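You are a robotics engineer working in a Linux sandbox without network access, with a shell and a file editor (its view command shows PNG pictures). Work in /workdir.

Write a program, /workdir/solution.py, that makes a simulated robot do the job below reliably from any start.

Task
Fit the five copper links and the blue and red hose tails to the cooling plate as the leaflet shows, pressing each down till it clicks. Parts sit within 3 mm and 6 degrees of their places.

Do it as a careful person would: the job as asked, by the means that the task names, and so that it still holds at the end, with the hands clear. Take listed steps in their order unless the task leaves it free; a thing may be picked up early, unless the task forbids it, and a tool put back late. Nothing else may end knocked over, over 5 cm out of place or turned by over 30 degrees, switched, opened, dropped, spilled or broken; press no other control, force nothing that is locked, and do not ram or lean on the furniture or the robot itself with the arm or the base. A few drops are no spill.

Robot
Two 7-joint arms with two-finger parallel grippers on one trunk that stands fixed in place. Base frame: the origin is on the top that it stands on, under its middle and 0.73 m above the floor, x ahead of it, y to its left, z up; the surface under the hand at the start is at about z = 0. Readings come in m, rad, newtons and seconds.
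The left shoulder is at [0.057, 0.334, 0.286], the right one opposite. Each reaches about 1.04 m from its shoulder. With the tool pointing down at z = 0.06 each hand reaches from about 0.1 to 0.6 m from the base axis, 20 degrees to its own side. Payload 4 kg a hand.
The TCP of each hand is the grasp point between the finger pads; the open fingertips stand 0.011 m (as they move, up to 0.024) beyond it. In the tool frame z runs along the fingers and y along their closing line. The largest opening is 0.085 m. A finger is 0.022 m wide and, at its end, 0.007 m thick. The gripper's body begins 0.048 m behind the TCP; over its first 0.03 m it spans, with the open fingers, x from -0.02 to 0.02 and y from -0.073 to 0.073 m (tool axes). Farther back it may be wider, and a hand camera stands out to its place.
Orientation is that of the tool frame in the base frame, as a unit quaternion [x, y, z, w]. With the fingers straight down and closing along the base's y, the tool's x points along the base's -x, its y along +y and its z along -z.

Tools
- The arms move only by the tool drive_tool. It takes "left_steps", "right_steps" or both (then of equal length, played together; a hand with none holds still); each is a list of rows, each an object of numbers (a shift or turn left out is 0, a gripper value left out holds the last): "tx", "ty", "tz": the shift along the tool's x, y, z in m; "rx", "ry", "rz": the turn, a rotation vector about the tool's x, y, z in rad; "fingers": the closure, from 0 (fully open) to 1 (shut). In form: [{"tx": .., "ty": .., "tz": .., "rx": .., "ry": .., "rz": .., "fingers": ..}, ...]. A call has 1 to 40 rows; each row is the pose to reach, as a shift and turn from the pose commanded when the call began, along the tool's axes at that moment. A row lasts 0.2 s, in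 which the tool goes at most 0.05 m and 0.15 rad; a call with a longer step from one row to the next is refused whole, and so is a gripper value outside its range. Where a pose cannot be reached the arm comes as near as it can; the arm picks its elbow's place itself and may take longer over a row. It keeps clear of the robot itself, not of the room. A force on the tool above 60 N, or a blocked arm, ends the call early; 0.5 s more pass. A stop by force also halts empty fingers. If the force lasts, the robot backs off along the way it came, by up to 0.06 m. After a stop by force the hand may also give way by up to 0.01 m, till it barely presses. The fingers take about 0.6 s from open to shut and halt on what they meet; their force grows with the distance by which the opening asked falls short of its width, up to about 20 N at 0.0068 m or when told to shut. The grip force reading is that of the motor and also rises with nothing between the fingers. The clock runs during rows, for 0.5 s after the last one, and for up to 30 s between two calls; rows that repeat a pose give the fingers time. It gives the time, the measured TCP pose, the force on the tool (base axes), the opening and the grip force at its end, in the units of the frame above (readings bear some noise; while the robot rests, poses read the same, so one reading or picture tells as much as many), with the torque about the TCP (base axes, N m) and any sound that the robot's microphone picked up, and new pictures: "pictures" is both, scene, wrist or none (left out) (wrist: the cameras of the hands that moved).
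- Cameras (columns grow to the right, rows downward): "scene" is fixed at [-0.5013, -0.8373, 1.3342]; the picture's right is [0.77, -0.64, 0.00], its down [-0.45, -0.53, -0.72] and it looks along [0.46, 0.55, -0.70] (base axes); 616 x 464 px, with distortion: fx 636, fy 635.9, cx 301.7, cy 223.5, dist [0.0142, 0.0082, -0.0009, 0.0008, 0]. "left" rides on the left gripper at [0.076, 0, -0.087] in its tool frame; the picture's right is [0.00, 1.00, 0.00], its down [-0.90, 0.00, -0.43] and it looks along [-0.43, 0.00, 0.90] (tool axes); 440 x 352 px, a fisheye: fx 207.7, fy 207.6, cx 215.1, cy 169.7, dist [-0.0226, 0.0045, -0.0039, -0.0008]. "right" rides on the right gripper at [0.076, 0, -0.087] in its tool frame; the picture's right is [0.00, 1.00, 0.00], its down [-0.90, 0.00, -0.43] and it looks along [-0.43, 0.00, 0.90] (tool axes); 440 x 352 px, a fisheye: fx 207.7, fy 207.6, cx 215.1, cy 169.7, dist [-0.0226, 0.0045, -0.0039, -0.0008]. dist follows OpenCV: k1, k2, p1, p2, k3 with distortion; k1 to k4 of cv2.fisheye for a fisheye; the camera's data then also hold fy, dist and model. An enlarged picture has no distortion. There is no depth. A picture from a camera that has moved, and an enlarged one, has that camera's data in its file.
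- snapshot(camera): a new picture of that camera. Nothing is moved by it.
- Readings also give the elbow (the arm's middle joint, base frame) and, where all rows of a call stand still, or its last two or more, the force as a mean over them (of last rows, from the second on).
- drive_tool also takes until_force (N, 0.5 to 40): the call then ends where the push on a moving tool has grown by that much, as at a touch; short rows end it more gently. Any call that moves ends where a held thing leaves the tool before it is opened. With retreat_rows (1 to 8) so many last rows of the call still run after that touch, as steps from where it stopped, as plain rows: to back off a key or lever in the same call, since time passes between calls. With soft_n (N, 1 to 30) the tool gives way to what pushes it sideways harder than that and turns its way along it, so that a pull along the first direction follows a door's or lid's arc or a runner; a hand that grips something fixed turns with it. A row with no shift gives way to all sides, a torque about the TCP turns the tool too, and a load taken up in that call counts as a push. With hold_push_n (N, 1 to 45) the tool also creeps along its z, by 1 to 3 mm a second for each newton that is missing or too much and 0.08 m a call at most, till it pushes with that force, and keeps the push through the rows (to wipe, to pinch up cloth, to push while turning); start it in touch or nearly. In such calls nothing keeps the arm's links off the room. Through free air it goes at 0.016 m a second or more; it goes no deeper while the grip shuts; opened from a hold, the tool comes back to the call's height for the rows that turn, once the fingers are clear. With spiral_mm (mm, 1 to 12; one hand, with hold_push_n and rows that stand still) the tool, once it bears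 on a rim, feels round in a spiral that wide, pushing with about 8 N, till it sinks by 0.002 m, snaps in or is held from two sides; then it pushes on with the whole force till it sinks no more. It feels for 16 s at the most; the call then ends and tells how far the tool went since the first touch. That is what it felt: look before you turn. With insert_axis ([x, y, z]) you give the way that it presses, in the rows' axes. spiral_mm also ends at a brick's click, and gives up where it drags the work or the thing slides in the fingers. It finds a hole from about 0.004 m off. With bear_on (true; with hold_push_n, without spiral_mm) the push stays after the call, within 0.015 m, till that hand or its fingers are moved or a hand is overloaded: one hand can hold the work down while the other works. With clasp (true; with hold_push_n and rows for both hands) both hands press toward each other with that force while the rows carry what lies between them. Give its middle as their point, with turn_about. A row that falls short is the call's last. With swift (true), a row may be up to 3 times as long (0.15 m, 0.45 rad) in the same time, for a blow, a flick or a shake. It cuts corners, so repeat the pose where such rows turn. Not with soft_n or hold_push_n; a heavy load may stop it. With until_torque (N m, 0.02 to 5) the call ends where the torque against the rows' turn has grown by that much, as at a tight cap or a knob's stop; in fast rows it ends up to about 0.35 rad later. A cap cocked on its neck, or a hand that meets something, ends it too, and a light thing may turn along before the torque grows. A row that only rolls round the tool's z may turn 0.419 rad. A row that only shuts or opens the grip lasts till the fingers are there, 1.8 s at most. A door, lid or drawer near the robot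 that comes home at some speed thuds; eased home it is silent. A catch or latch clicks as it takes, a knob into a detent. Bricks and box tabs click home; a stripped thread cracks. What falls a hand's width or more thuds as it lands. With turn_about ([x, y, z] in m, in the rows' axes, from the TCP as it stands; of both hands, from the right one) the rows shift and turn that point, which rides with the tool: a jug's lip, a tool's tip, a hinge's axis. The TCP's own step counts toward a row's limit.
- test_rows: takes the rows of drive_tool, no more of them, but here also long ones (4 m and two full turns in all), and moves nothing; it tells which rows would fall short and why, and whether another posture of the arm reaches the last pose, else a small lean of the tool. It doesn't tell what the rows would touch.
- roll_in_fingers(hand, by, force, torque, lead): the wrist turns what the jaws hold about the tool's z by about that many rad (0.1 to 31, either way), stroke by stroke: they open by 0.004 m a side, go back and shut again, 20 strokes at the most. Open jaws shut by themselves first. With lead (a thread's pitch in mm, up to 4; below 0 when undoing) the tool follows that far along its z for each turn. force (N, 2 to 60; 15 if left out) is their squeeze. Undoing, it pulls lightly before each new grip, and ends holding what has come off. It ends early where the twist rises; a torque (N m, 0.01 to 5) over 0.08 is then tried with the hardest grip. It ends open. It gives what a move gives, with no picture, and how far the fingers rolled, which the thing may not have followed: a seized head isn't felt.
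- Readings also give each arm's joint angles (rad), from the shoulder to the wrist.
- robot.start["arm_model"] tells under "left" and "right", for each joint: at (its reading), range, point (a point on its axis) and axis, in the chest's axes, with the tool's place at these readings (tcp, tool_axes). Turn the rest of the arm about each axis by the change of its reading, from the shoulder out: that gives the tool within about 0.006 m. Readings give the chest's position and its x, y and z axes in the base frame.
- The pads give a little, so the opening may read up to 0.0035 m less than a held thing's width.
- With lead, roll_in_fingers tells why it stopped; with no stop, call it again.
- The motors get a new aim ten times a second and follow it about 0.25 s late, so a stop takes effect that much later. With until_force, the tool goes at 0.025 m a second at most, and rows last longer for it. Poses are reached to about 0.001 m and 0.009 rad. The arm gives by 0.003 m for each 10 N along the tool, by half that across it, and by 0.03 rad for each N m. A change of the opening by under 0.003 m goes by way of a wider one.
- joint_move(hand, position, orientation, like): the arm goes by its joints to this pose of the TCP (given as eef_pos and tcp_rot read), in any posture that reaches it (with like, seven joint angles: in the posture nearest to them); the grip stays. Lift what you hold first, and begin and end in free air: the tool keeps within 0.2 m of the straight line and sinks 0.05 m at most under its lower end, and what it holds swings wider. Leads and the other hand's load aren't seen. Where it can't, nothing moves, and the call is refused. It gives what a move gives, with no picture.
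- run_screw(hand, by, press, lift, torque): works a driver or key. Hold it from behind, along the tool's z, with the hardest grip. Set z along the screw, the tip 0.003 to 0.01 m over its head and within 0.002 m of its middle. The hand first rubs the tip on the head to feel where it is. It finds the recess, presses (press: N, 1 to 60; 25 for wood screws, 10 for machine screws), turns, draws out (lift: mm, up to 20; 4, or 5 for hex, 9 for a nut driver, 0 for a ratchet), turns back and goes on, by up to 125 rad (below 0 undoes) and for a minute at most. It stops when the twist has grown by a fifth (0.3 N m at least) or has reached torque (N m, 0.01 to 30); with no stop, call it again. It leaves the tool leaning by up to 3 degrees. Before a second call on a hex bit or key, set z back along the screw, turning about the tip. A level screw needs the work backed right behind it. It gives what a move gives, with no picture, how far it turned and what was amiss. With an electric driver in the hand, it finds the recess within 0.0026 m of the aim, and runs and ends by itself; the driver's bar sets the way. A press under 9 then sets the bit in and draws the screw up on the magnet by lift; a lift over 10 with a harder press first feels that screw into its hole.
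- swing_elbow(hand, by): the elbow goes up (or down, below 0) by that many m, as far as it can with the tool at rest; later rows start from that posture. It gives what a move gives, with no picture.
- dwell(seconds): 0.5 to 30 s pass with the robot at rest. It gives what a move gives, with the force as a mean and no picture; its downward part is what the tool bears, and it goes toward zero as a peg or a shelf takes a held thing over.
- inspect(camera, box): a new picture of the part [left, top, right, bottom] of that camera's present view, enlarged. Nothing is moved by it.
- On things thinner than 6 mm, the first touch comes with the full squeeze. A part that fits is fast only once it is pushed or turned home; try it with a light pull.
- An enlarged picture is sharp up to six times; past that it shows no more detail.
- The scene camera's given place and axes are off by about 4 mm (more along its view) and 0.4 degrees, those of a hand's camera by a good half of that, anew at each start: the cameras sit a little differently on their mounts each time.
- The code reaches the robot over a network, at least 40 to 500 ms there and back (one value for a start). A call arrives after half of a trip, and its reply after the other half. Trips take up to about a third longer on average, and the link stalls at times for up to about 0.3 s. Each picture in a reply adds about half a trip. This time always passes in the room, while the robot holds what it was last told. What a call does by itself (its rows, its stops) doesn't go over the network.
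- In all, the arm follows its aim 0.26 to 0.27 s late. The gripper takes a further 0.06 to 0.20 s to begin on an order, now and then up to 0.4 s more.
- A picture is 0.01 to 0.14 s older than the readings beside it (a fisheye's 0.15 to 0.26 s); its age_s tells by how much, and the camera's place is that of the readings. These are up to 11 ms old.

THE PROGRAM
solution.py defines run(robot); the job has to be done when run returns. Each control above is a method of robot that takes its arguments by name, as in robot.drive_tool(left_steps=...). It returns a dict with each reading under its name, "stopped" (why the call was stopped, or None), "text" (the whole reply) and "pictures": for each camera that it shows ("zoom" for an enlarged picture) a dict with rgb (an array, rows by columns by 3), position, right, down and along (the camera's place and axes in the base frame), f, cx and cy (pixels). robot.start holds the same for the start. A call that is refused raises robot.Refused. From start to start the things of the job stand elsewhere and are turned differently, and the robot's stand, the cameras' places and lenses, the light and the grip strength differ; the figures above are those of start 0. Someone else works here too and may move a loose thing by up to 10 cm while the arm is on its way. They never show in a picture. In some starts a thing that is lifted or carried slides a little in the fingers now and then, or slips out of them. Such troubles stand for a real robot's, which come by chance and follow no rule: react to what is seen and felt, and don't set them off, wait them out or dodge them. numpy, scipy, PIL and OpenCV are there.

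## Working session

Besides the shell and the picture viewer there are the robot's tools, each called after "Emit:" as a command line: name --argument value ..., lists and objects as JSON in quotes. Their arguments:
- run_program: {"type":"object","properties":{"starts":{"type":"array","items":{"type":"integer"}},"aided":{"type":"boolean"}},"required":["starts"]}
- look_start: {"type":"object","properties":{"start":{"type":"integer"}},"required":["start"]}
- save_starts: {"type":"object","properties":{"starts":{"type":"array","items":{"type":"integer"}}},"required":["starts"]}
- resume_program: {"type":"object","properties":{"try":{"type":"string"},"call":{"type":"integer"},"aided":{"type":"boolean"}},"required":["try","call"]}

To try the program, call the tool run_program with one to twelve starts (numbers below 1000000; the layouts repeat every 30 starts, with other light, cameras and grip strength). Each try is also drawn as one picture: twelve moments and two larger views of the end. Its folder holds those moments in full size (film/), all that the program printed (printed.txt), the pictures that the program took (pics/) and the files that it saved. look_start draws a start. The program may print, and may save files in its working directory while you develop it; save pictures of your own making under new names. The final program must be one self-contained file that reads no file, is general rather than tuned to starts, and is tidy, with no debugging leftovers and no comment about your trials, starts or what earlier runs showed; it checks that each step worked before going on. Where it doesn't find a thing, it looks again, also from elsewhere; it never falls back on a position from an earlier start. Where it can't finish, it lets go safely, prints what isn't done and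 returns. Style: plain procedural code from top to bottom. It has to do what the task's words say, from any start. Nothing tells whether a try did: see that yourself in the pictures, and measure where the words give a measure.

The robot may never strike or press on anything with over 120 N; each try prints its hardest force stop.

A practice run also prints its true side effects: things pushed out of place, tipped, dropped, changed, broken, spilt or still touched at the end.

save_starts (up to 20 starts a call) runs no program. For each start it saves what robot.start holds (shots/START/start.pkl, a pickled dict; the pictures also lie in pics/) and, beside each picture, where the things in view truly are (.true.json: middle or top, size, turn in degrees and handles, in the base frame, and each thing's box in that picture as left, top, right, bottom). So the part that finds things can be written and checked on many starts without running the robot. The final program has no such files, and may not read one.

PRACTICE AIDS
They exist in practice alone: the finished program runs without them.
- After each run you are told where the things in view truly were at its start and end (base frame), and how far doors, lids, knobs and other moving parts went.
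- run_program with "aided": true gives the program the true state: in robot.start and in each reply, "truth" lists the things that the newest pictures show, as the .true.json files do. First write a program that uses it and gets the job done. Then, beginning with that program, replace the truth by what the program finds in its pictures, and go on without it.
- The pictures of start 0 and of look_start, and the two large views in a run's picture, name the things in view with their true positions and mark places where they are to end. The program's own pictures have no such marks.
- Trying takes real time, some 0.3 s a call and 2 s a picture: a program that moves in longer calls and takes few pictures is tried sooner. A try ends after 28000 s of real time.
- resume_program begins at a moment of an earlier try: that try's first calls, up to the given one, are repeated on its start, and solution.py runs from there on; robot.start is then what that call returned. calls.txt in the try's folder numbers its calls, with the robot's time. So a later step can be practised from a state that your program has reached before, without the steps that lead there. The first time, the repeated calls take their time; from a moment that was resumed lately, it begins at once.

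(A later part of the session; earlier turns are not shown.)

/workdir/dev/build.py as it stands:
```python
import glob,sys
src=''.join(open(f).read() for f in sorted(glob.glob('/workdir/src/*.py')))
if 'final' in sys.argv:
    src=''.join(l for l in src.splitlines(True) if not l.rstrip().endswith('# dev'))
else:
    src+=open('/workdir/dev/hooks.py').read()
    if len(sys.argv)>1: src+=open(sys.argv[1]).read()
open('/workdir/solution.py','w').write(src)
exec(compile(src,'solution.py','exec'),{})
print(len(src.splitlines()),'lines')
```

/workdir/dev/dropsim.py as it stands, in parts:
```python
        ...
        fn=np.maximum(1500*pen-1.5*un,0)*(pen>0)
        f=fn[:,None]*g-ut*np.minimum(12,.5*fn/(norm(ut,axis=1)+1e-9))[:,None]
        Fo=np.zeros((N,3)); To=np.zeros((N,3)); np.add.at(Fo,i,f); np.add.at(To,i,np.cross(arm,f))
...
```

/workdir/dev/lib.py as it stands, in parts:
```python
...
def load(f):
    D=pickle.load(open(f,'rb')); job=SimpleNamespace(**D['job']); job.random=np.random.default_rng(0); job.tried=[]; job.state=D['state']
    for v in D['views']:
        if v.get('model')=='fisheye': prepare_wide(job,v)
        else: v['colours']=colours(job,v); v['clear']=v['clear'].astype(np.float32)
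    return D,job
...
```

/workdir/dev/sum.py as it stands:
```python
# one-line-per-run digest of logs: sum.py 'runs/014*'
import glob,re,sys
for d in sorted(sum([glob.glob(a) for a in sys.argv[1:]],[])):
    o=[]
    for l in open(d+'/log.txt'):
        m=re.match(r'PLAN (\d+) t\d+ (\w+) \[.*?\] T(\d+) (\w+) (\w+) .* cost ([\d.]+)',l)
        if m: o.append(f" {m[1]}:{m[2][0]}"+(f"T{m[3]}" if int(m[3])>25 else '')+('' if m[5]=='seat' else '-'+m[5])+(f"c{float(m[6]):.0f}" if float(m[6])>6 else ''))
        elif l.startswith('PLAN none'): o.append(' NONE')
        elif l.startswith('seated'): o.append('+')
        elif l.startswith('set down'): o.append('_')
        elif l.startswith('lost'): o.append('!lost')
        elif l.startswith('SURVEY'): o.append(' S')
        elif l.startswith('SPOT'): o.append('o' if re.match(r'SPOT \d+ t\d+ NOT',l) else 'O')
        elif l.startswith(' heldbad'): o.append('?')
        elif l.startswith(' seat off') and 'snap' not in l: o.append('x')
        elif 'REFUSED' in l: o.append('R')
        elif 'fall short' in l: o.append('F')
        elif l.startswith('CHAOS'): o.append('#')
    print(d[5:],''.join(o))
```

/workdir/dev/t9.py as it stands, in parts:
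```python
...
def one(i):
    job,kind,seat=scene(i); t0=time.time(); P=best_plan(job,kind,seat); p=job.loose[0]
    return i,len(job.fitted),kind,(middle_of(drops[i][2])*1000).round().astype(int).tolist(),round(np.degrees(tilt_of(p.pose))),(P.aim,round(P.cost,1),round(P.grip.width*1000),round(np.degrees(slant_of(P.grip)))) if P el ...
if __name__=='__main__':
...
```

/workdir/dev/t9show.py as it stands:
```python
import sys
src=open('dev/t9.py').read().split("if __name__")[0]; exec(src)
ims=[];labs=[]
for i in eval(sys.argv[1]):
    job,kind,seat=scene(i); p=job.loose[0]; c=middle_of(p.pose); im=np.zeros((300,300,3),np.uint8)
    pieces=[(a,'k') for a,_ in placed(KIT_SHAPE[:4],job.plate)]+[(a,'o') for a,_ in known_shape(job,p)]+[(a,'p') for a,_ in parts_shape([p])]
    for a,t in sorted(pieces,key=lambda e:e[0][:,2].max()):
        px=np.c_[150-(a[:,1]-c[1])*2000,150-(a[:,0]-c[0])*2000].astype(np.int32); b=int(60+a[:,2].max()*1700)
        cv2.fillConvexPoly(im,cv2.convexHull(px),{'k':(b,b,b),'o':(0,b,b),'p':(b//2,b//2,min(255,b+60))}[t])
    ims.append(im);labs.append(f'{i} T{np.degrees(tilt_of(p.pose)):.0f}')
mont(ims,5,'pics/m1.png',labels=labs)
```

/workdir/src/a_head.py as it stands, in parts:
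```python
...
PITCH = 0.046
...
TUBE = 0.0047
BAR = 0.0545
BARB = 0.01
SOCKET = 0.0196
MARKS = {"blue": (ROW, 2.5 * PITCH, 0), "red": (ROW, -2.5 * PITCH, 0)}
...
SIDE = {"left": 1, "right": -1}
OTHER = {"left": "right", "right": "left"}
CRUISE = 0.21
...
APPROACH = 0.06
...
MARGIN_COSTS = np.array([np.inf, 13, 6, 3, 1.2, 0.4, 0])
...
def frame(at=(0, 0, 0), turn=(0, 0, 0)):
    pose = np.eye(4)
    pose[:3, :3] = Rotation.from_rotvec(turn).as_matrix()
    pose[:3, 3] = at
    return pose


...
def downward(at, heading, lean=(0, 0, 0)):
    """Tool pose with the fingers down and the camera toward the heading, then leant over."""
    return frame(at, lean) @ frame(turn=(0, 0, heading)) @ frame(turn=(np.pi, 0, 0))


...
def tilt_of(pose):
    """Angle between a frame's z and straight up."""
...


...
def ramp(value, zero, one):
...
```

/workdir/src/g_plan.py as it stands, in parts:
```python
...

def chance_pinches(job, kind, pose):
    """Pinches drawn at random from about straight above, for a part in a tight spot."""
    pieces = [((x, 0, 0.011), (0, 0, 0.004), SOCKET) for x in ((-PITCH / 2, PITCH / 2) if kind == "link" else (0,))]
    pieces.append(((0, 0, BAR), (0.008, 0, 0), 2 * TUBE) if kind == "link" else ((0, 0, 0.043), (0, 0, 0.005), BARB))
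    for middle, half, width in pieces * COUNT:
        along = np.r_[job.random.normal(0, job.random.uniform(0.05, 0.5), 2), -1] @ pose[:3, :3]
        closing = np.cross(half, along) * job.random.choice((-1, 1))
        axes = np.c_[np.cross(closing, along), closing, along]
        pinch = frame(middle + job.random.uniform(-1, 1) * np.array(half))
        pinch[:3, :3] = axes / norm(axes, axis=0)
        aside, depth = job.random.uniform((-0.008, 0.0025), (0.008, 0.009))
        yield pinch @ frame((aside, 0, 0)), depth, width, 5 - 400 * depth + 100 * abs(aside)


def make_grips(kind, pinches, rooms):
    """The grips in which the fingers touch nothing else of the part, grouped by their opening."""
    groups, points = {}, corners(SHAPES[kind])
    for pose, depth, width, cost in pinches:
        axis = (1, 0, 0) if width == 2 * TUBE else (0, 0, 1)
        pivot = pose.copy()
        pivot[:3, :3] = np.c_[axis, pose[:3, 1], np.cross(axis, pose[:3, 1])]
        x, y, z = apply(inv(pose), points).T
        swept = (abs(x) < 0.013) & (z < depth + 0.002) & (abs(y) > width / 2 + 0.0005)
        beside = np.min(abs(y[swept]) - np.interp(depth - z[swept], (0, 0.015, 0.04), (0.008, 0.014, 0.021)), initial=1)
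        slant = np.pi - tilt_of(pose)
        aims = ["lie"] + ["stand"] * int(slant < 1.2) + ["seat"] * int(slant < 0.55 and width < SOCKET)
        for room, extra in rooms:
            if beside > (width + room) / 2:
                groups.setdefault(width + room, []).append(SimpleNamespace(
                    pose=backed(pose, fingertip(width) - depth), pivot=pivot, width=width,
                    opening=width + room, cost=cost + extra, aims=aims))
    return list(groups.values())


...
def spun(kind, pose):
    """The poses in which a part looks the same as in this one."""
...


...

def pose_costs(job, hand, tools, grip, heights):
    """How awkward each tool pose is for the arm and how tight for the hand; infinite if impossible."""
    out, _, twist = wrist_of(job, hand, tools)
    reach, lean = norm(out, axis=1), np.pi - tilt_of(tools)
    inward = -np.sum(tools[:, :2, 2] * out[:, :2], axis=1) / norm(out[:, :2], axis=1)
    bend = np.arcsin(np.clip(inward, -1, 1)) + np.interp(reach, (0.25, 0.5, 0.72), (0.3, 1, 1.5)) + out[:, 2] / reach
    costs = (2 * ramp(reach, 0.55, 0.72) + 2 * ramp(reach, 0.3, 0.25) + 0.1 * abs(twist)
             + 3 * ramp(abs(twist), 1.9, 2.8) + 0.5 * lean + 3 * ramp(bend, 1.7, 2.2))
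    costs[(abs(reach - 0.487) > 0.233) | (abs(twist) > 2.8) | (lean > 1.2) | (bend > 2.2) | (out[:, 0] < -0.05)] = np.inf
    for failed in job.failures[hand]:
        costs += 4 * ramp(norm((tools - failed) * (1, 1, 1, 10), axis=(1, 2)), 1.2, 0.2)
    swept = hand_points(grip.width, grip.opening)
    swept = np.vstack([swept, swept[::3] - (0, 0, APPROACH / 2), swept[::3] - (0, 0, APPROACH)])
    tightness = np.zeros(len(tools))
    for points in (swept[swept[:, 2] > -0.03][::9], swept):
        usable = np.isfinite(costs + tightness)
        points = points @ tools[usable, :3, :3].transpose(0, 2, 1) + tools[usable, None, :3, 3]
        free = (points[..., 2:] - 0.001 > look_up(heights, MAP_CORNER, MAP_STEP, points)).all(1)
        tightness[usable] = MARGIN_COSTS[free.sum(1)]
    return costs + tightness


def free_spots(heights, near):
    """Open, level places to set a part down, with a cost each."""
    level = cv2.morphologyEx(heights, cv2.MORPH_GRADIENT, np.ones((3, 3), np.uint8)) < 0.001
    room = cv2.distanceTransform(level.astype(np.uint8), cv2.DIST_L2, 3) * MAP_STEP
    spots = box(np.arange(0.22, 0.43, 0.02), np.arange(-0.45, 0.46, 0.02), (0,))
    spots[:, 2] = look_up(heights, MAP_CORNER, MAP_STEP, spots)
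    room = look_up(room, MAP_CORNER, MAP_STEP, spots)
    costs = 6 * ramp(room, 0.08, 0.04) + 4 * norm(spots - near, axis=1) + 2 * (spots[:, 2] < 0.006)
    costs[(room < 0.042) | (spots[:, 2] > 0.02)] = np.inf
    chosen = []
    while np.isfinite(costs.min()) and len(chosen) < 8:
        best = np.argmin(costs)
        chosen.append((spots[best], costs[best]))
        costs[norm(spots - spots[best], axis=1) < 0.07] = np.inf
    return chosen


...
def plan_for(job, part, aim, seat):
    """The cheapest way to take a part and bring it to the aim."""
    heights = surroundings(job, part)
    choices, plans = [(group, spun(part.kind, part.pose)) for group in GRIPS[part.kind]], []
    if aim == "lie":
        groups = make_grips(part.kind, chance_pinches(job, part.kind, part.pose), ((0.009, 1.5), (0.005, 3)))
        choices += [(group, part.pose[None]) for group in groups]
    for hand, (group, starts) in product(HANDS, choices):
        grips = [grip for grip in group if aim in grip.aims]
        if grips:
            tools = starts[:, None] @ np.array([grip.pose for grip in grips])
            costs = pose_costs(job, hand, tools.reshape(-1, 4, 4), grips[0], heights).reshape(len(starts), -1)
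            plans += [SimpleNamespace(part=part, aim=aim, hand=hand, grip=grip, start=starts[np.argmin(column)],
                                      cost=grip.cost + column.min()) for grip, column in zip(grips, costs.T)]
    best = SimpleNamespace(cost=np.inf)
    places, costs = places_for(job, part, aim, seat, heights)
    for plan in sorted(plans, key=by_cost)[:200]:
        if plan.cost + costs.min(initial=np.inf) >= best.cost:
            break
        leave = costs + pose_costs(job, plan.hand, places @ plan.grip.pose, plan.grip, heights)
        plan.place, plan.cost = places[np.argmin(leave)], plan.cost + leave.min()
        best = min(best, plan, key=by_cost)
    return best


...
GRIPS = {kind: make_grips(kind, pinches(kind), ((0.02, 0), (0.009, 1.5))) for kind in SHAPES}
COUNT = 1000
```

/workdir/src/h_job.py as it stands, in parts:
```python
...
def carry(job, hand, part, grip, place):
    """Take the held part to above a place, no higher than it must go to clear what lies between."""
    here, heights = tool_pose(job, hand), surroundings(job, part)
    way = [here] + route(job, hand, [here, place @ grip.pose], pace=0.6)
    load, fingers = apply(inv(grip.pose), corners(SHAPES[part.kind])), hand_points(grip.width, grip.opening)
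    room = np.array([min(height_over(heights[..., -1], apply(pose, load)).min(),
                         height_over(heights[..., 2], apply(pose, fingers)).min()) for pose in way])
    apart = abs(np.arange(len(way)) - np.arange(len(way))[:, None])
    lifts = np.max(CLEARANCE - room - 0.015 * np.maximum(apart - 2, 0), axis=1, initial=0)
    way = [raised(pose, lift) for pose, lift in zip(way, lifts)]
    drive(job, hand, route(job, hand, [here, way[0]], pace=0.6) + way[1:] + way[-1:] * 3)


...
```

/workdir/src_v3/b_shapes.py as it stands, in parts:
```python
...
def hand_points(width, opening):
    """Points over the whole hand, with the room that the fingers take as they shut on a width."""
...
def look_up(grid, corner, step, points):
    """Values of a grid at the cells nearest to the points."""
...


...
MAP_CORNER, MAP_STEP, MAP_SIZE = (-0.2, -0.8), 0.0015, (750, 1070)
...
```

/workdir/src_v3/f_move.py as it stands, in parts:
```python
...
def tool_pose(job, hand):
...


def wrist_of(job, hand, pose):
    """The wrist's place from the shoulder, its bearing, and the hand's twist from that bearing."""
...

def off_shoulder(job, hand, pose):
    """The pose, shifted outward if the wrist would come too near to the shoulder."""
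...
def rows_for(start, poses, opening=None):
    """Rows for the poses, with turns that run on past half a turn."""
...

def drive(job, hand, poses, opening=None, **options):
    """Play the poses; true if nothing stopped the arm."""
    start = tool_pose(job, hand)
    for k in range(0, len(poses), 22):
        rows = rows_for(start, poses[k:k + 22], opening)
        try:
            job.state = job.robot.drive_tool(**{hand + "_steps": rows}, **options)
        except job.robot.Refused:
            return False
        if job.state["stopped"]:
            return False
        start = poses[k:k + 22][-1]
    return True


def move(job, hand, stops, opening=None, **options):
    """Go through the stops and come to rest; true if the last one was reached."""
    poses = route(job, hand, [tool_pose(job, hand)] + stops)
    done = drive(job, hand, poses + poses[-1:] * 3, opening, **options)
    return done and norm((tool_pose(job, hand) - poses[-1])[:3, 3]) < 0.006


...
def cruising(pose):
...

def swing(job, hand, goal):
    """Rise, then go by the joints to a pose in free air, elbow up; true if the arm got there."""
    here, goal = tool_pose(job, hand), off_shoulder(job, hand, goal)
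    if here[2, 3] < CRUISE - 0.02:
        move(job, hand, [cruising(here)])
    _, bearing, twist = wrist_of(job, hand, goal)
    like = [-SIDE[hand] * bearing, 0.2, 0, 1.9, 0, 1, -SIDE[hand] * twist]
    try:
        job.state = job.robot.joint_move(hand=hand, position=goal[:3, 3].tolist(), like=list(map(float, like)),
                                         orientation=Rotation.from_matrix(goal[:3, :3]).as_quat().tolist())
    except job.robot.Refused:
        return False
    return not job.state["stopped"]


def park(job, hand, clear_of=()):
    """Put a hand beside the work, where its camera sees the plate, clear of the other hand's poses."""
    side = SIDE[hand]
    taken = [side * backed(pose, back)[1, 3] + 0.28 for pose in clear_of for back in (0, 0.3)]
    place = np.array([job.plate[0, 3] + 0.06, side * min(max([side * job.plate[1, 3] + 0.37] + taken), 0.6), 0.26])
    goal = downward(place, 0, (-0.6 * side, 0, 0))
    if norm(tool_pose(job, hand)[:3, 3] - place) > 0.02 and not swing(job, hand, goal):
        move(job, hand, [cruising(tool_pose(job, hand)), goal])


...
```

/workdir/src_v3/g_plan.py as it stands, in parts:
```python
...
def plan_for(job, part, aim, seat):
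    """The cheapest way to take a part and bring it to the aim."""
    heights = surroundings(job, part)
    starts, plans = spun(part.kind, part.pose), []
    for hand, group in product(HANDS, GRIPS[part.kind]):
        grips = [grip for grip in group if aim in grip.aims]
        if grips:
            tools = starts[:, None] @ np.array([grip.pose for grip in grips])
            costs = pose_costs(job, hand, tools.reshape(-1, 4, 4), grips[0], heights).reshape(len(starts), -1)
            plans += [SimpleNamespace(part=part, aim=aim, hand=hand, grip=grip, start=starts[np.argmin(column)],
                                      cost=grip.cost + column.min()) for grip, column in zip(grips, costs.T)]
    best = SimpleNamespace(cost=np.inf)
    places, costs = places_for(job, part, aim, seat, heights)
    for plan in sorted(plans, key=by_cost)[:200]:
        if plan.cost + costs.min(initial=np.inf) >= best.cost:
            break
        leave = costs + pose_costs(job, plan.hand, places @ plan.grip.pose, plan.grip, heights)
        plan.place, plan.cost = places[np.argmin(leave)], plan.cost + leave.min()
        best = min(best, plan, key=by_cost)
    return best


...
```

```bash
cd /workdir && python3 - <<'EOF'
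p='src/g_plan.py'; s=open(p).read()
a=s.index('def chance_pinches('); b=s.index('def make_grips(')
s=s[:a]+'''def chance_pinches(job, kind, pose):
    """Pinches drawn at random from about straight above, for a part in a tight spot.

    They close across a round piece, given by its middle and half its axis, or over the whole part.
    """
    if kind == "link":
        pieces = [((x, 0, 0.011), (0, 0, 0.004), SOCKET) for x in (-PITCH / 2, PITCH / 2)]
        pieces += [((0, 0, BAR), (0.008, 0, 0), 2 * TUBE), ((0, 0, 0.011), (1e-6, 0, 0), PITCH + SOCKET)]
    else:
        pieces = [((0, 0, 0.011), (0, 0, 0.004), SOCKET), ((0, 0, 0.043), (0, 0, 0.005), BARB),
                  ((0, 0, TAIL / 2), (0, 0, 1e-6), TAIL)]
    for middle, half, width in pieces * 1000:
        down = np.r_[job.random.normal(0, job.random.uniform(0.05, 0.5), 2), -1] @ pose[:3, :3]
        closing = job.random.choice((-1, 1)) * (np.array(half) if width > SOCKET else np.cross(half, down))
        across = np.cross(closing, down)
        pinch = frame(middle + job.random.uniform(-1, 1) * np.array(half))
        pinch[:3, :3] = np.transpose([axis / norm(axis) for axis in (across, closing, np.cross(across, closing))])
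        aside, depth = job.random.uniform((-0.008, 0.0025), (0.008, 0.009))
        yield pinch @ frame((aside, 0, 0)), depth, width, 5 - 400 * depth + 100 * abs(aside)


'''+s[b:]
s=s.replace("axis = (1, 0, 0) if width == 2 * TUBE else (0, 0, 1)","axis = pose[:3, 0] if width > SOCKET else (1, 0, 0) if width < BARB else (0, 0, 1)")
s=s.replace('''    choices, plans = [(group, spun(part.kind, part.pose)) for group in GRIPS[part.kind]], []
    if aim == "lie":
        groups = make_grips(part.kind, chance_pinches(job, part.kind, part.pose), ((0.009, 1.5), (0.005, 3)))
        choices += [(group, part.pose[None]) for group in groups]
''','''    starts, plans = spun(part.kind, part.pose), []
    choices = [(group, starts) for group in GRIPS[part.kind]]
    if aim == "lie":
        groups = make_grips(part.kind, chance_pinches(job, part.kind, starts[0]), ((0.009, 1.5), (0.005, 3)))
        choices += [(group, starts[:1]) for group in groups]
''').replace('\nCOUNT = 1000','')
open(p,'w').write(s)
p='src/a_head.py'; s=open(p).read()
s=s.replace('BARB = 0.01\n','TAIL = 0.0525\nBARB = 0.01\n'); open(p,'w').write(s)
EOF
sed -i 's/round(P.cost,1)/round(float(P.cost),1)/' dev/t9.py
export OMP_NUM_THREADS=1 OPENBLAS_NUM_THREADS=1; time python3 dev/t9.py '[24,66,117,123,150,168,171,180,183,189,192,195,204,261,324,333,336,348,360,366,387]'; python3 -c "
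import pickle
for r in pickle.load(open('dev/t9.pkl','rb')): print(r[0],r[5] and r[5][1:3],end='; ')"
```

```text
Counter({(False, '>8'): 7, (True, '>8'): 6, (True, 'ok'): 2, (False, 'ok'): 2, (False, '>13'): 2, (True, '>13'): 2}) time 7.238095238095239 12.1
123 2 blue [143, 171, -28] 94 ('lie', 13.4, 52, 90) 4.3
189 3 red [-4, -46, 8] 94 ('lie', 15.0, 10, 96) 4.3
333 5 link [-30, 40, 24] 53 ('stand', 19.4, 20, 57) 6.2
348 6 link [-8, -59, 9] 95 ('lie', 13.6, 20, 98) 6.5
24 (10.2, 20); 66 (4.8, 66); 117 (6.4, 52); 123 (13.4, 52); 150 (9.7, 52); 168 (6.7, 52); 171 (10.7, 10); 180 (12.6, 20); 183 (12.8, 20); 189 (15.0, 10); 192 (11.9, 20); 195 (8.2, 52); 204 (11.5, 20); 261 (12.9, 20); 324 (10.2, 20); 333 (19.4, 20); 336 (10.5, 20); 348 (13.6, 20); 360 (5.5, 20); 366 (12.7, 9); 387 (11.5, 9); 
real	1m21.570s
user	2m2.324s
sys	0m27.623s
```

```bash
cd /workdir && python3 - <<'EOF'
p='src/g_plan.py'; s=open(p).read()
a=s.index('def pose_costs('); b=s.index('def free_spots(')
s=s[:a]+'''def arm_costs(job, hand, tools):
    """How awkward each tool pose is for the arm; infinite if it is out of reach."""
    out, bearing, twist = wrist_of(job, hand, tools)
    reach, lean = norm(out, axis=1), np.pi - tilt_of(tools)
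    apart = norm((out + job.shoulder[hand] - job.shoulder[OTHER[hand]])[:, :2], axis=1)
    inward = -np.sum(tools[:, :2, 2] * out[:, :2], axis=1) / norm(out[:, :2], axis=1)
    bend = np.arcsin(np.clip(inward, -1, 1)) + np.interp(reach, (0.25, 0.5, 0.72), (0.3, 1, 1.5)) + out[:, 2] / reach
    costs = (2 * ramp(reach, 0.55, 0.72) + 2 * ramp(reach, 0.3, 0.25) + 4 * ramp(apart, 0.3, 0.19)
             + 0.1 * abs(twist) + 3 * ramp(abs(twist), 1.9, 2.8) + 3 * ramp(bend, 1.7, 2.2)
             + 0.5 * lean + 4 * ramp(lean, 0.5, 1.1) * ramp(SIDE[hand] * bearing, 0.3, 0.9))
    for failed in job.failures[hand]:
        costs += 4 * ramp(norm((tools - failed) * (1, 1, 1, 10), axis=(1, 2)), 1.2, 0.2)
    usable = (abs(reach - 0.487) < 0.233) & (out[:, 0] > -0.05) & (apart > 0.19)
    return np.where(usable & (abs(twist) < 2.8) & (lean < 1.2) & (bend < 2.2), costs, np.inf)


def pose_costs(job, hand, tools, grip, heights):
    """How awkward each tool pose is for the arm and how tight for the hand; infinite if impossible."""
    costs, tightness = arm_costs(job, hand, tools), np.zeros(len(tools))
    swept = hand_points(grip.width, grip.opening)
    swept = np.vstack([swept, swept[::3] - (0, 0, APPROACH / 2), swept[::3] - (0, 0, APPROACH)])
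    for points in (swept[swept[:, 2] > -0.03][::9], swept):
        usable = np.isfinite(costs + tightness)
        points = points @ tools[usable, :3, :3].transpose(0, 2, 1) + tools[usable, None, :3, 3]
        free = (points[..., 2:] - 0.001 > look_up(heights, MAP_CORNER, MAP_STEP, points)).all(1)
        tightness[usable] = MARGIN_COSTS[free.sum(1)]
    return costs + tightness


'''+s[b:]
s=s.replace('''        leave = costs + pose_costs(job, plan.hand, places @ plan.grip.pose, plan.grip, heights)
''','''        tools = np.vstack([plan.start[None], places]) @ plan.grip.pose
        headings = sum(wrist_of(job, plan.hand, tools)[1:])
        leave = costs + 0.2 * abs(headings[1:] - headings[0]) + pose_costs(job, plan.hand, tools[1:], plan.grip, heights)
''')
open(p,'w').write(s)

p='src/f_move.py'; s=open(p).read()
a=s.index('def drive('); b=s.index('def move(')
s=s[:a]+'''def drive(job, hand, poses, opening=None, batch=22, **options):
    """Play the poses, and lift the elbow between batches if it sags; true if nothing stopped the arm."""
    start = tool_pose(job, hand)
    for k in range(0, len(poses), batch):
        _, out, up = job.state[hand + "_elbow"]
        try:
            if k and abs(out) > 0.54 and up < 0.6:
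                job.robot.swing_elbow(hand=hand, by=0.2)
            job.state = job.robot.drive_tool(**{hand + "_steps": rows_for(start, poses[k:k + batch], opening)}, **options)
        except job.robot.Refused:
            return False
        if job.state["stopped"]:
            return False
        start = poses[k:k + batch][-1]
    return True


'''+s[b:]
a=s.index('def swing('); b=s.index('def park(')
s=s[:a]+'''def by_joints(job, hand, goal):
    """Go by the joints to a pose, with the elbow up; true if the arm got there."""
    _, bearing, twist = wrist_of(job, hand, goal)
    like = [-SIDE[hand] * bearing, 0.2, 0, 1.9, 0, 1, -SIDE[hand] * twist]
    try:
        job.state = job.robot.joint_move(hand=hand, position=goal[:3, 3].tolist(), like=list(map(float, like)),
                                         orientation=Rotation.from_matrix(goal[:3, :3]).as_quat().tolist())
    except job.robot.Refused:
        return False
    return not job.state["stopped"]


def swing(job, hand, goal):
    """Rise, then swing to a pose in free air; true if the arm got there.

    A high or twisted arm first sorts itself out before its shoulder, well clear of the shelf.
    """
    here = tool_pose(job, hand)
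    if here[2, 3] < CRUISE - 0.02:
        move(job, hand, [cruising(here)])
    if here[2, 3] > 0.27 or abs(job.state[hand + "_joint angles"][2]) > 1.3:
        home = downward((*job.shoulder[hand][:2] + (0.24, 0), CRUISE), wrist_of(job, hand, here)[2])
        move(job, hand, [home])
        by_joints(job, hand, home)
    return by_joints(job, hand, off_shoulder(job, hand, goal))


'''+s[b:]
open(p,'w').write(s)
p='src/h_job.py'; s=open(p).read()
s=s.replace("+ way[1:] + way[-1:] * 3)","+ way[1:] + way[-1:] * 3, batch=10)")
open(p,'w').write(s)
EOF
export OMP_NUM_THREADS=1 OPENBLAS_NUM_THREADS=1; python3 dev/t7.py runs/015_start7/372_survey.pkl runs/015_start12/577_survey.pkl runs/015_start12/458_survey.pkl runs/015_start13/172_spot.pkl runs/015_start13/660_survey.pkl runs/015_start5/312_survey.pkl runs/015_start5/281*.pkl runs/015_start10/304_survey.pkl; dev/lg.sh 015_start10 | sed -n '/SURVEY 304/,/PLAN 329/p' | cut -c1-200
```

```text
015_start12/458 l[360,112,21]T96m0.96 seat 0.3s - | stand 0.5s l c10.4 sl65 w20/40 T0 | lie 8.5s l c3.5 sl80 w20/40 T98
015_start12/458 l[270,11,75]T51m0.93 seat 0.1s - | stand 0.1s - | lie 4.5s r c9.8 sl68 w20/29 T98
015_start12/577 l[270,11,76]T55m0.96 seat 0.1s - | stand 0.1s - | lie 2.6s l c28.5 sl47 w20/25 T55
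015_start13/1 b[277,104,56]T92m0.95 seat 0.1s - | stand 0.1s - | lie 4.2s l c8.5 sl90 w52/62 T92
015_start13/660 l[301,-28,77]T26m0.95 seat 0.1s - | stand 0.3s r c28.2 sl40 w20/40 T0 | lie 8.4s r c11.1 sl19 w66/75 T26
015_start5/312 r[270,-165,55]T94m0.87 seat 0.1s - | stand 0.1s r c22.8 sl65 w10/19 T0 | lie 1.9s r c11.3 sl90 w52/62 T92
015_start7/372 l[341,312,20]T101m0.91 seat 0.1s - | stand 0.6s - | lie 5.8s l c2.0 sl98 w20/40 T98
015_start7/372 b[288,224,20]T95m0.88 seat 0.1s - | stand 0.1s - | lie 2.1s r c11.8 sl90 w52/62 T92
SURVEY 304 t673 l[137,-364,32]T0m0.94 NOT l[119,-370,30]T102m0.70
PLAN 304 t673 link [137,-364,32] T0 left seat [279,-88,54] cost 5.6 slant 15 lean 15 tw 1.7/-0.4 w9/29
  ! 307 test l "left hand would fall short: row 3,4,5,6 (row 3: the arm would meet the robot's body; short by 0.025 m and 0.0 rad; another posture of the arm reaches the 
  ! 308 test l "left hand would fall short: row 3,4 (row 3: the arm would meet the robot's body; short by 0.025 m and 0.0 rad; no clear posture reaches the last pose from
PLAN 308 t687 link [137,-364,32] T0 left seat [279,-88,54] cost 5.9 slant 28 lean 28 tw -1.5/-0.7 w9/29
  ! 310 test l "left hand would fall short: row 3,4,5,6 (row 3: the arm would meet the robot's body; short by 0.014 m and 0.0 rad; another posture of the arm reaches the 
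  ! 311 test l "left hand would fall short: row 3,4 (row 3: the arm would meet the robot's body; short by 0.014 m and 0.0 rad; no clear posture reaches the last pose from
PLAN 311 t697 link [137,-364,32] T0 right seat [279,-88,54] cost 6.5 slant 31 lean 31 tw 0.6/0.7 w9/29
  ! 314 test r "right hand would fall short: row 3,4 (row 3: the arm would meet the robot's body; short by 0.01 m and 0.0 rad; another posture of the arm reaches the last
  ! 315 test r "right hand would fall short: row 3,4 (row 3: the arm would meet the robot's body; short by 0.01 m and 0.0 rad; no clear posture reaches the last pose from
PLAN 315 t707 link [137,-364,32] T0 left seat [279,-88,54] cost 9.6 slant 15 lean 15 tw 1.7/-0.4 w9/29
  ! 318 test l "left hand would fall short: row 3,4,5,6 (row 3: the arm would meet the robot's body; short by 0.027 m and 0.0 rad; another posture of the arm reaches the 
  ! 319 test l "left hand would fall short: row 3,4 (row 3: the arm would meet the robot's body; short by 0.027 m and 0.0 rad; no clear posture reaches the last pose from
PLAN 319 t718 link [137,-364,32] T0 left seat [279,-88,54] cost 9.9 slant 28 lean 28 tw -1.5/-0.7 w9/29
  ! 321 test l "left hand would fall short: row 3,4,5,6,7,8 (row 3: the arm would meet the robot's body; short by 0.014 m and 0.0 rad; another posture of the arm reaches 
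  ! 322 test l "left hand would fall short: row 3,4 (row 3: the arm would meet the robot's body; short by 0.014 m and 0.0 rad; no clear posture reaches the last pose from
PLAN 322 t728 link [137,-364,32] T0 right seat [279,-88,54] cost 10.4 slant 31 lean 31 tw -2.1/-2.2 w9/29
  ! 325 test r "right hand would fall short: row 3,4 (row 3: the arm would meet the robot's body; short by 0.006 m and 0.0 rad; another posture of the arm reaches the las
  ! 326 test r "right hand would fall short: row 3,4 (row 3: the arm would meet the robot's body; short by 0.006 m and 0.0 rad; no clear posture reaches the last pose fro
PLAN 326 t744 link [137,-364,32] T0 right seat [279,-88,54] cost 10.5 slant 31 lean 31 tw 0.6/0.7 w9/29
  ! 328 test r "right hand would fall short: row 3,4 (row 3: the arm would meet the robot's body; short by 0.008 m and 0.0 rad; another posture of the arm reaches the las
  ! 329 test r "right hand would fall short: row 3,4 (row 3: the arm would meet the robot's body; short by 0.008 m and 0.0 rad; no clear posture reaches the last pose fro
PLAN 329 t753 link [137,-364,32] T0 left stand [360,-230,12] cost 4.9 slant 57 lean 57 tw -1.2/1.6 w20/40
```

```bash
cd /workdir && export OMP_NUM_THREADS=1 OPENBLAS_NUM_THREADS=1 MALLOC_TRIM_THRESHOLD_=4000000000 MALLOC_MMAP_THRESHOLD_=1000000000; cp dev/drops.pkl dev/drops_a.pkl; sed -i 's/np.minimum(12,.5\*fn/np.minimum(25,1.0*fn/' dev/dropsim.py; time python3 dev/dropsim.py 1 | tail -1; time python3 dev/t9.py '[i for i in range(len(drops)) if i%2==0 and drops[i][0]>0]'
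```

```text
6 395
Counter({(True, 'ok'): 71, (False, 'ok'): 44, (True, '>8'): 32, (False, '>8'): 11, (True, '>13'): 7, (False, '>13'): 3, (False, 'none'): 1}) time 3.6911242603550294 16.6
92 1 link [11, -24, 9] 95 ('lie', 21.9, 20, 86) 5.0
156 2 blue [142, 19, -28] 94 None 2.9
178 3 red [-23, -162, -28] 94 ('lie', 22.1, 20, 93) 3.4
184 3 red [135, 160, -28] 94 ('lie', 19.3, 10, 65) 3.6
220 3 red [82, -50, -28] 94 ('lie', 17.8, 10, 65) 4.2
300 5 link [10, -16, 36] 58 ('lie', 15.0, 9, 90) 4.1
304 5 link [-9, 23, 9] 95 ('lie', 20.3, 20, 81) 4.3
328 5 link [-71, 62, -10] 109 ('lie', 17.1, 9, 100) 4.7
338 5 link [-68, -55, -10] 100 ('lie', 13.7, 20, 107) 11.0
354 6 link [13, -94, 33] 58 ('lie', 13.8, 20, 73) 6.4
366 6 link [-97, -133, -33] 89 ('lie', 25.6, 9, 73) 4.2
real	2m18.626s
user	1m31.546s
sys	0m43.922s

real	5m15.217s
user	9m45.502s
sys	0m19.070s
```

```bash
cd /workdir && python3 dev/t9show.py '[92,156,178,184,220,300,304,328,338,366]'
```

```text
(no output)
```

View /workdir/pics/m1.png

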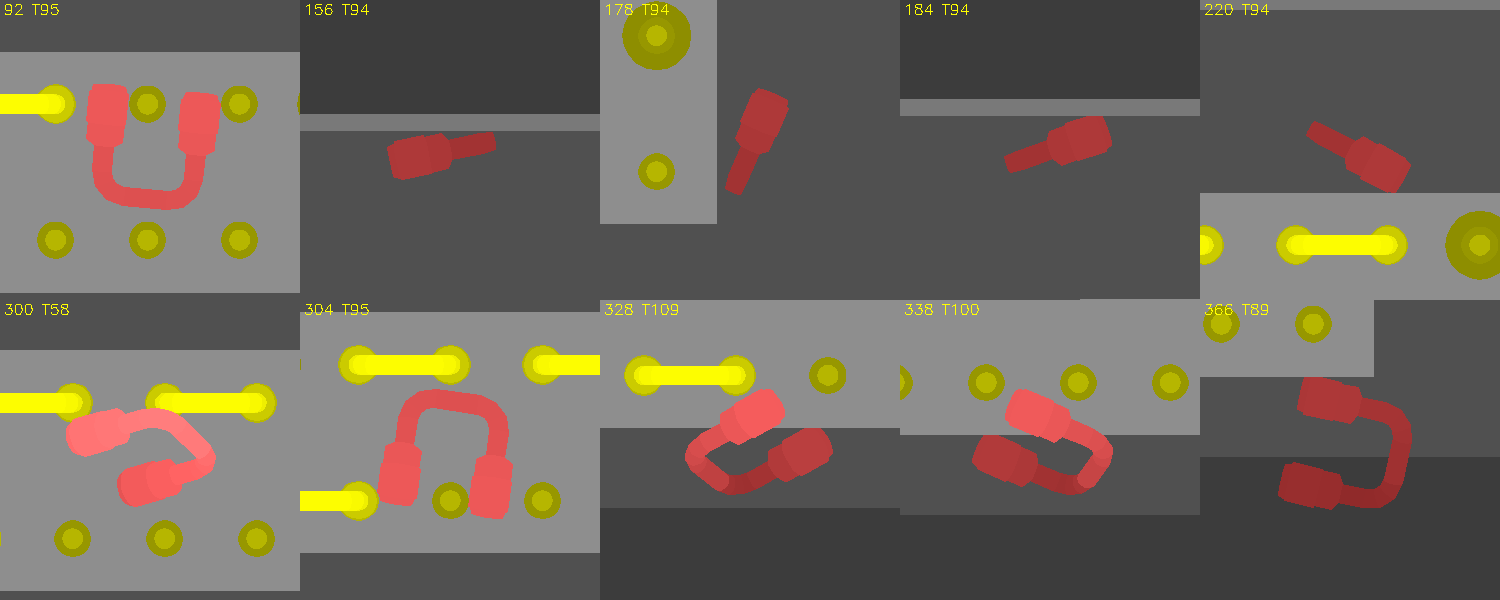

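```bash
cd /workdir && python3 dev/build.py
```

```text
1298 lines
```

Emit:
run_program --starts '[11,14,15,16,17,18]' --aided true

```text
start 11: the program ran to its end; ended at 549 s after 205 calls; force stops 0; side effects: none; picture: runs/016_start11/film.png
truly, at the start (base frame, m): copper link middle [0.236, 0.303, 0.042], turned -122.0 degrees; copper link middle [0.193, 0.192, 0.03], turned -79.0 degrees; copper link middle [0.197, 0.027, 0.037], turned -34.0 degrees; copper link middle [0.368, -0.182, 0.042], turned -175.0 degrees; copper link middle [0.41, 0.096, 0.042], turned 83.0 degrees; blue hose tail middle [0.396, -0.353, 0.038], turned 147.0 degrees; red hose tail middle [0.486, -0.249, 0.026], turned 2.0 degrees; leaflet middle [0.592, 0.026, 0.133], turned -91.0 degrees; orange polishing cloth middle [0.566, 0.451, 0.021]; cooling plate middle [0.313, 0.005, 0.042], turned -90.0 degrees; cooling kit board middle [0.343, 0.005, 0.018], turned -90.0 degrees
truly, at the end (base frame, m): copper link middle [0.279, -0.087, 0.084], turned -90.0 degrees; copper link middle [0.279, 0.005, 0.084], turned -90.0 degrees; copper link middle [0.347, -0.041, 0.084], turned -90.0 degrees; copper link middle [0.347, 0.051, 0.084], turned -90.0 degrees; copper link middle [0.279, 0.097, 0.084], turned 90.0 degrees; blue hose tail middle [0.347, 0.12, 0.081], turned -169.0 degrees; red hose tail middle [0.347, -0.11, 0.081], turned 2.0 degrees; orange polishing cloth middle [0.566, 0.451, 0.021]; blue t-shirt middle [0.605, -0.392, 0.044]; cooling plate middle [0.313, 0.005, 0.042], turned -90.0 degrees; leaflet middle [0.592, 0.026, 0.133], turned -91.0 degrees; cooling kit board middle [0.343, 0.005, 0.018], turned -90.0 degrees
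All seven parts are home.

start 14: the program ran to its end; ended at 799 s after 317 calls; force stops 0; side effects: none; picture: runs/016_start14/film.png
truly, at the start (base frame, m): copper link middle [0.475, 0.33, 0.037], turned 37.0 degrees; copper link middle [0.19, 0.241, 0.03], turned -124.0 degrees; copper link middle [0.45, -0.031, 0.042], turned -89.0 degrees; copper link middle [0.164, -0.061, 0.009], turned 114.0 degrees; copper link middle [0.178, -0.216, 0.03], turned 119.0 degrees; blue hose tail middle [0.268, -0.166, 0.038], turned -71.0 degrees; red hose tail middle [0.314, -0.203, 0.038], turned 160.0 degrees; cooling plate middle [0.313, 0.055, 0.042], turned -90.0 degrees; cooling kit board middle [0.343, 0.055, 0.018], turned -90.0 degrees; leaflet middle [0.607, -0.018, 0.133], turned -93.0 degrees; blue t-shirt middle [0.605, -0.342, 0.044]
truly, at the end (base frame, m): copper link middle [0.279, 0.055, 0.084], turned -90.0 degrees; copper link middle [0.279, 0.147, 0.084], turned -90.0 degrees; copper link middle [0.347, 0.101, 0.084], turned -90.0 degrees; copper link middle [0.279, -0.037, 0.084], turned 90.0 degrees; copper link middle [0.347, 0.009, 0.084], turned 90.0 degrees; blue hose tail middle [0.347, 0.17, 0.081], turned -78.0 degrees; red hose tail middle [0.347, -0.06, 0.081], turned 174.0 degrees; orange polishing cloth middle [0.566, 0.501, 0.021]; blue t-shirt middle [0.605, -0.342, 0.044]; leaflet middle [0.607, -0.018, 0.133], turned -93.0 degrees; cooling plate middle [0.313, 0.055, 0.042], turned -90.0 degrees; cooling kit board middle [0.343, 0.055, 0.018], turned -90.0 degrees
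All seven parts are home.

start 15: the program ran to its end; ended at 535 s after 227 calls; force stops 0; side effects: none; picture: runs/016_start15/film.png
truly, at the start (base frame, m): copper link middle [0.17, 0.035, 0.03], turned -41.0 degrees; copper link middle [0.435, 0.222, 0.042], turned 119.0 degrees; copper link middle [0.227, 0.313, 0.042], turned -103.0 degrees; copper link middle [0.215, -0.202, 0.037], turned -32.0 degrees; copper link middle [0.159, -0.159, 0.009], turned 125.0 degrees; blue hose tail middle [0.41, 0.066, 0.038], turned 93.0 degrees; red hose tail middle [0.283, -0.332, 0.038], turned 125.0 degrees; leaflet middle [0.611, -0.023, 0.133], turned -96.0 degrees; cooling plate middle [0.313, 0.005, 0.042], turned -90.0 degrees; cooling kit board middle [0.343, 0.005, 0.018], turned -90.0 degrees; blue t-shirt middle [0.605, -0.392, 0.044]; orange polishing cloth middle [0.566, 0.451, 0.021]
truly, at the end (base frame, m): copper link middle [0.347, -0.041, 0.084], turned -90.0 degrees; copper link middle [0.347, 0.051, 0.084], turned 90.0 degrees; copper link middle [0.279, 0.005, 0.084], turned -90.0 degrees; copper link middle [0.279, 0.097, 0.084], turned -90.0 degrees; copper link middle [0.279, -0.087, 0.084], turned -90.0 degrees; blue hose tail middle [0.347, 0.12, 0.081], turned 109.0 degrees; red hose tail middle [0.347, -0.11, 0.081], turned -174.0 degrees; orange polishing cloth middle [0.566, 0.451, 0.021]; blue t-shirt middle [0.605, -0.392, 0.044]; cooling plate middle [0.313, 0.005, 0.042], turned -90.0 degrees; cooling kit board middle [0.343, 0.005, 0.018], turned -90.0 degrees; leaflet middle [0.611, -0.023, 0.133], turned -96.0 degrees
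All seven parts are home.

start 16: the program ran to its end; ended at 558 s after 250 calls; force stops 0; side effects: none; picture: runs/016_start16/film.png
truly, at the start (base frame, m): copper link middle [0.177, 0.309, 0.042], turned 54.0 degrees; copper link middle [0.282, 0.332, 0.042], turned 61.0 degrees; copper link middle [0.116, 0.23, 0.03], turned 112.0 degrees; copper link middle [0.379, -0.115, 0.042], turned -112.0 degrees; copper link middle [0.118, -0.106, 0.03], turned -1.0 degrees; blue hose tail middle [0.118, 0.031, 0.009], turned 101.0 degrees; red hose tail middle [0.333, -0.284, 0.038], turned 40.0 degrees; leaflet middle [0.574, 0.065, 0.133], turned -88.0 degrees; orange polishing cloth middle [0.516, 0.501, 0.021]; cooling plate middle [0.263, 0.055, 0.042], turned -90.0 degrees; cooling kit board middle [0.293, 0.055, 0.018], turned -90.0 degrees; blue t-shirt middle [0.555, -0.342, 0.044]; display kit board middle [0.493, -0.08, 0.768], turned -90.0 degrees
truly, at the end (base frame, m): copper link middle [0.229, -0.037, 0.084], turned 90.0 degrees; copper link middle [0.229, 0.147, 0.084], turned 90.0 degrees; copper link middle [0.229, 0.055, 0.084], turned 90.0 degrees; copper link middle [0.297, 0.101, 0.084], turned -90.0 degrees; copper link middle [0.297, 0.009, 0.084], turned 90.0 degrees; blue hose tail middle [0.297, 0.17, 0.081], turned 65.0 degrees; red hose tail middle [0.297, -0.06, 0.081], turned 81.0 degrees; orange polishing cloth middle [0.516, 0.501, 0.021]; blue t-shirt middle [0.555, -0.342, 0.044]; cooling plate middle [0.263, 0.055, 0.042], turned -90.0 degrees; cooling kit board middle [0.293, 0.055, 0.018], turned -90.0 degrees
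All seven parts are home.

start 17: the program ran to its end; ended at 774 s after 289 calls; force stops 0; side effects: none; picture: runs/016_start17/film.png
truly, at the start (base frame, m): copper link middle [0.108, 0.183, 0.009], turned 118.0 degrees; copper link middle [0.139, -0.091, 0.03], turned -59.0 degrees; copper link middle [0.133, 0.038, 0.03], turned 133.0 degrees; copper link middle [0.238, -0.325, 0.042], turned -171.0 degrees; copper link middle [0.264, -0.254, 0.042], turned 53.0 degrees; blue hose tail middle [0.135, -0.177, 0.026], turned -9.0 degrees; red hose tail middle [0.376, -0.261, 0.038], turned -147.0 degrees; leaflet middle [0.568, 0.093, 0.133], turned -91.0 degrees; cooling kit board middle [0.293, -0.045, 0.018], turned -90.0 degrees; cooling plate middle [0.263, -0.045, 0.042], turned -90.0 degrees; orange polishing cloth middle [0.516, 0.401, 0.021]; blue t-shirt middle [0.555, -0.442, 0.044]
truly, at the end (base frame, m): copper link middle [0.229, -0.137, 0.084], turned -90.0 degrees; copper link middle [0.297, 0.001, 0.084], turned -90.0 degrees; copper link middle [0.229, 0.047, 0.084], turned 90.0 degrees; copper link middle [0.229, -0.045, 0.084], turned -90.0 degrees; copper link middle [0.297, -0.091, 0.084], turned 90.0 degrees; blue hose tail middle [0.297, 0.07, 0.081], turned -32.0 degrees; red hose tail middle [0.297, -0.16, 0.081], turned -101.0 degrees; orange polishing cloth middle [0.516, 0.401, 0.021]; blue t-shirt middle [0.555, -0.442, 0.044]; leaflet middle [0.568, 0.093, 0.133], turned -91.0 degrees; cooling plate middle [0.263, -0.045, 0.042], turned -90.0 degrees; cooling kit board middle [0.293, -0.045, 0.018], turned -90.0 degrees
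All seven parts are home.

start 18: the program ran to its end; ended at 623 s after 290 calls; force stops 0; side effects: none; picture: runs/016_start18/film.png
truly, at the start (base frame, m): copper link middle [0.146, 0.068, 0.03], turned -86.0 degrees; copper link middle [0.378, 0.068, 0.042], turned -158.0 degrees; copper link middle [0.113, 0.175, 0.009], turned 74.0 degrees; copper link middle [0.383, -0.32, 0.042], turned 28.0 degrees; copper link middle [0.16, -0.072, 0.037], turned -112.0 degrees; blue hose tail middle [0.394, -0.185, 0.038], turned -77.0 degrees; red hose tail middle [0.357, 0.0, 0.038], turned 179.0 degrees; leaflet middle [0.555, -0.05, 0.133], turned -93.0 degrees; orange polishing cloth middle [0.516, 0.451, 0.021]; cooling plate middle [0.263, 0.005, 0.042], turned -90.0 degrees; cooling kit board middle [0.293, 0.005, 0.018], turned -90.0 degrees; blue t-shirt middle [0.555, -0.392, 0.044]
truly, at the end (base frame, m): copper link middle [0.229, 0.097, 0.084], turned -90.0 degrees; copper link middle [0.297, -0.041, 0.084], turned -90.0 degrees; copper link middle [0.229, -0.087, 0.084], turned 90.0 degrees; copper link middle [0.297, 0.051, 0.084], turned 90.0 degrees; copper link middle [0.229, 0.005, 0.084], turned -90.0 degrees; blue hose tail middle [0.297, 0.12, 0.081], turned -61.0 degrees; red hose tail middle [0.297, -0.11, 0.081], turned 134.0 degrees; orange polishing cloth middle [0.516, 0.451, 0.021]; blue t-shirt middle [0.555, -0.392, 0.044]; leaflet middle [0.555, -0.05, 0.133], turned -93.0 degrees; cooling plate middle [0.263, 0.005, 0.042], turned -90.0 degrees; cooling kit board middle [0.293, 0.005, 0.018], turned -90.0 degrees
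All seven parts are home.
```

```bash
cd /workdir; python3 dev/sum.py 'runs/016*'; python3 dev/t8.py 'runs/016*' | cut -c1-170 | sed -n '1,5p;16,27p'; grep -h "blocked\|swing" runs/016*/log.txt | cut -c1-200; grep -h "fall short" runs/016*/log.txt | cut -c1-160
```

```text
016_start11  SO 65:l+ 83:l+ 104:b+ 126:r+ 144:l+ 163:l+ 183:l+
016_start14  S 57:l!lost S 97:l+ 114:l+ 135:b!lost S 176:b+ 198:r+ 217:l+ 236:l+ 257:lT97-lie_ 276:lT98-stand_ 296:l+
016_start15  S 54:l+ 71:l+ 89:b+ 109:r+ 128:l+ 147:l+ 167:lT99-lie_ 186:lT98-stand_ 206:l+
016_start16  S 55:l+ 73:l+ 93:bT92-lie_ 111:bT92-lie_ 129:bT92-stand_ 150:b+ 170:r+ 189:l+ 208:l+ 228:l+
016_start17  S 55:l+ 72:l+ 92:bxx+ 129:r+ 150:l+ 170:l+ 192:lT98-liec8_ 211:lT98-lie_ 228:lT98-lie_ 245:lT98-standc11_ 264:l+
016_start18  S 55:l+ 73:l+ 92:bx+ 121:r+ 141:l+ 159:l+ 178:lT98-liec6_ 197:lT98-standc6!lost S 239:lT97-standc6_ 269:l+
198 joint moves
gap 0.190 top 0.587 J3 1.2 016_start16 36 r [-0.8, 0.4, -1.2, 1.9, 0.4, 1.1, -0.5] [1.2, 0.3, 0.1, 1.6, -0.0, 1.2, -2.5] False
gap 0.195 top 0.574 J3 0.3 016_start16 46 l [-1.0, 0.3, -0.3, 1.9, -0.4, 1.4, 0.9] [0.9, 0.1, -0.0, 1.9, 0.0, 1.1, -2.4] False
gap 0.197 top 0.568 J3 0.3 016_start14 48 l [-0.9, 0.4, -0.3, 1.8, -0.4, 1.4, 0.8] [0.9, 0.2, 0.0, 1.8, -0.0, 1.1, -2.2] False
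gap 0.198 top 0.568 J3 0.3 016_start18 46 l [-1.0, 0.2, -0.3, 2.0, -0.4, 1.4, 0.8] [1.0, 0.2, -0.0, 1.8, 0.0, 1.1, -2.4] False
0 0.5 142 min gap 0.195 max top 0.574
0.5 0.9 33 min gap 0.200 max top 0.559
0.9 1.3 3 min gap 0.190 max top 0.587
1.3 1.7 10 min gap 0.268 max top 0.544
1.7 4 10 min gap 0.250 max top 0.556
sag pct [0.001 0.013 0.046 0.074 0.184]
sag 0.18 |y| 0.69 z 0.40 x 0.24 r 0.32 016_start14 287 r [-1.1, 1.3, -1.2, 2.3, 0.8, 0.4, 1.1]
sag 0.06 |y| 0.64 z 0.44 x 0.30 r 0.35 016_start14 293 r [-0.9, 1.2, -0.7, 2.2, -0.7, 0.4, 2.7]
sag 0.06 |y| 0.64 z 0.44 x 0.30 r 0.35 016_start14 294 r [-0.9, 1.2, -0.7, 2.2, -0.7, 0.4, 2.7]
sag 0.06 |y| 0.64 z 0.44 x 0.30 r 0.35 016_start14 295 r [-0.9, 1.2, -0.7, 2.2, -0.7, 0.4, 2.7]
sag 0.03 |y| 0.58 z 0.44 x 0.36 r 0.38 016_start17 261 l [-0.7, 1.2, -0.5, 2.1, -0.3, 0.9, 2.7]
sag 0.03 |y| 0.58 z 0.44 x 0.36 r 0.38 016_start17 262 l [-0.7, 1.2, -0.5, 2.1, -0.3, 0.9, 2.7]
  . 288 t727 swing r n0  p[351.5, -189.0, 68.4] w0.0187 F[-0.4, -0.8, -1.1] J[-0.6, 0.9, -0.4, 2.3, -1.1, 0.6, 3.0]  
  . 256 t691 swing l n0  p[263.9, 220.7, 72.0] w0.0188 F[0.3, 0.8, -0.3] J[-0.4, 0.7, -0.3, 2.3, -0.5, 0.7, 2.7]  
  . 251 t542 swing l n0  p[342.1, 285.0, 74.9] w0.0188 F[-0.2, -0.4, -1.5] J[-0.7, 0.7, -0.3, 2.3, -0.7, 0.7, -0.1]  
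  . 253 t545 swing l n0  p[334.5, 284.0, 88.2] w0.0188 F[0.6, -1.1, -1.3] J[-0.7, 0.7, -0.3, 2.2, -0.6, 0.8, 0.4]  
  . 255 t549 swing l n0  p[328.4, 282.7, 98.3] w0.0188 F[0.4, 0.0, -1.4] J[-0.7, 0.7, -0.2, 2.1, -0.5, 1.0, 1.0]  
  . 257 t553 swing l n0  p[321.6, 280.5, 97.9] w0.0188 F[-0.1, 0.7, -1.6] J[-0.7, 0.8, -0.3, 2.1, -0.4, 1.0, 1.6]  
  . 259 t557 swing l n0  p[314.1, 278.6, 87.2] w0.0188 F[-0.9, 0.2, -1.6] J[-0.6, 0.9, -0.3, 2.0, -0.4, 1.1, 2.3]  
  . 261 t561 swing l n0  p[308.7, 278.1, 64.6] w0.0188 F[-0.3, -0.4, -1.1] J[-0.5, 0.9, -0.1, 2.0, -0.5, 1.2, 2.9]  
```

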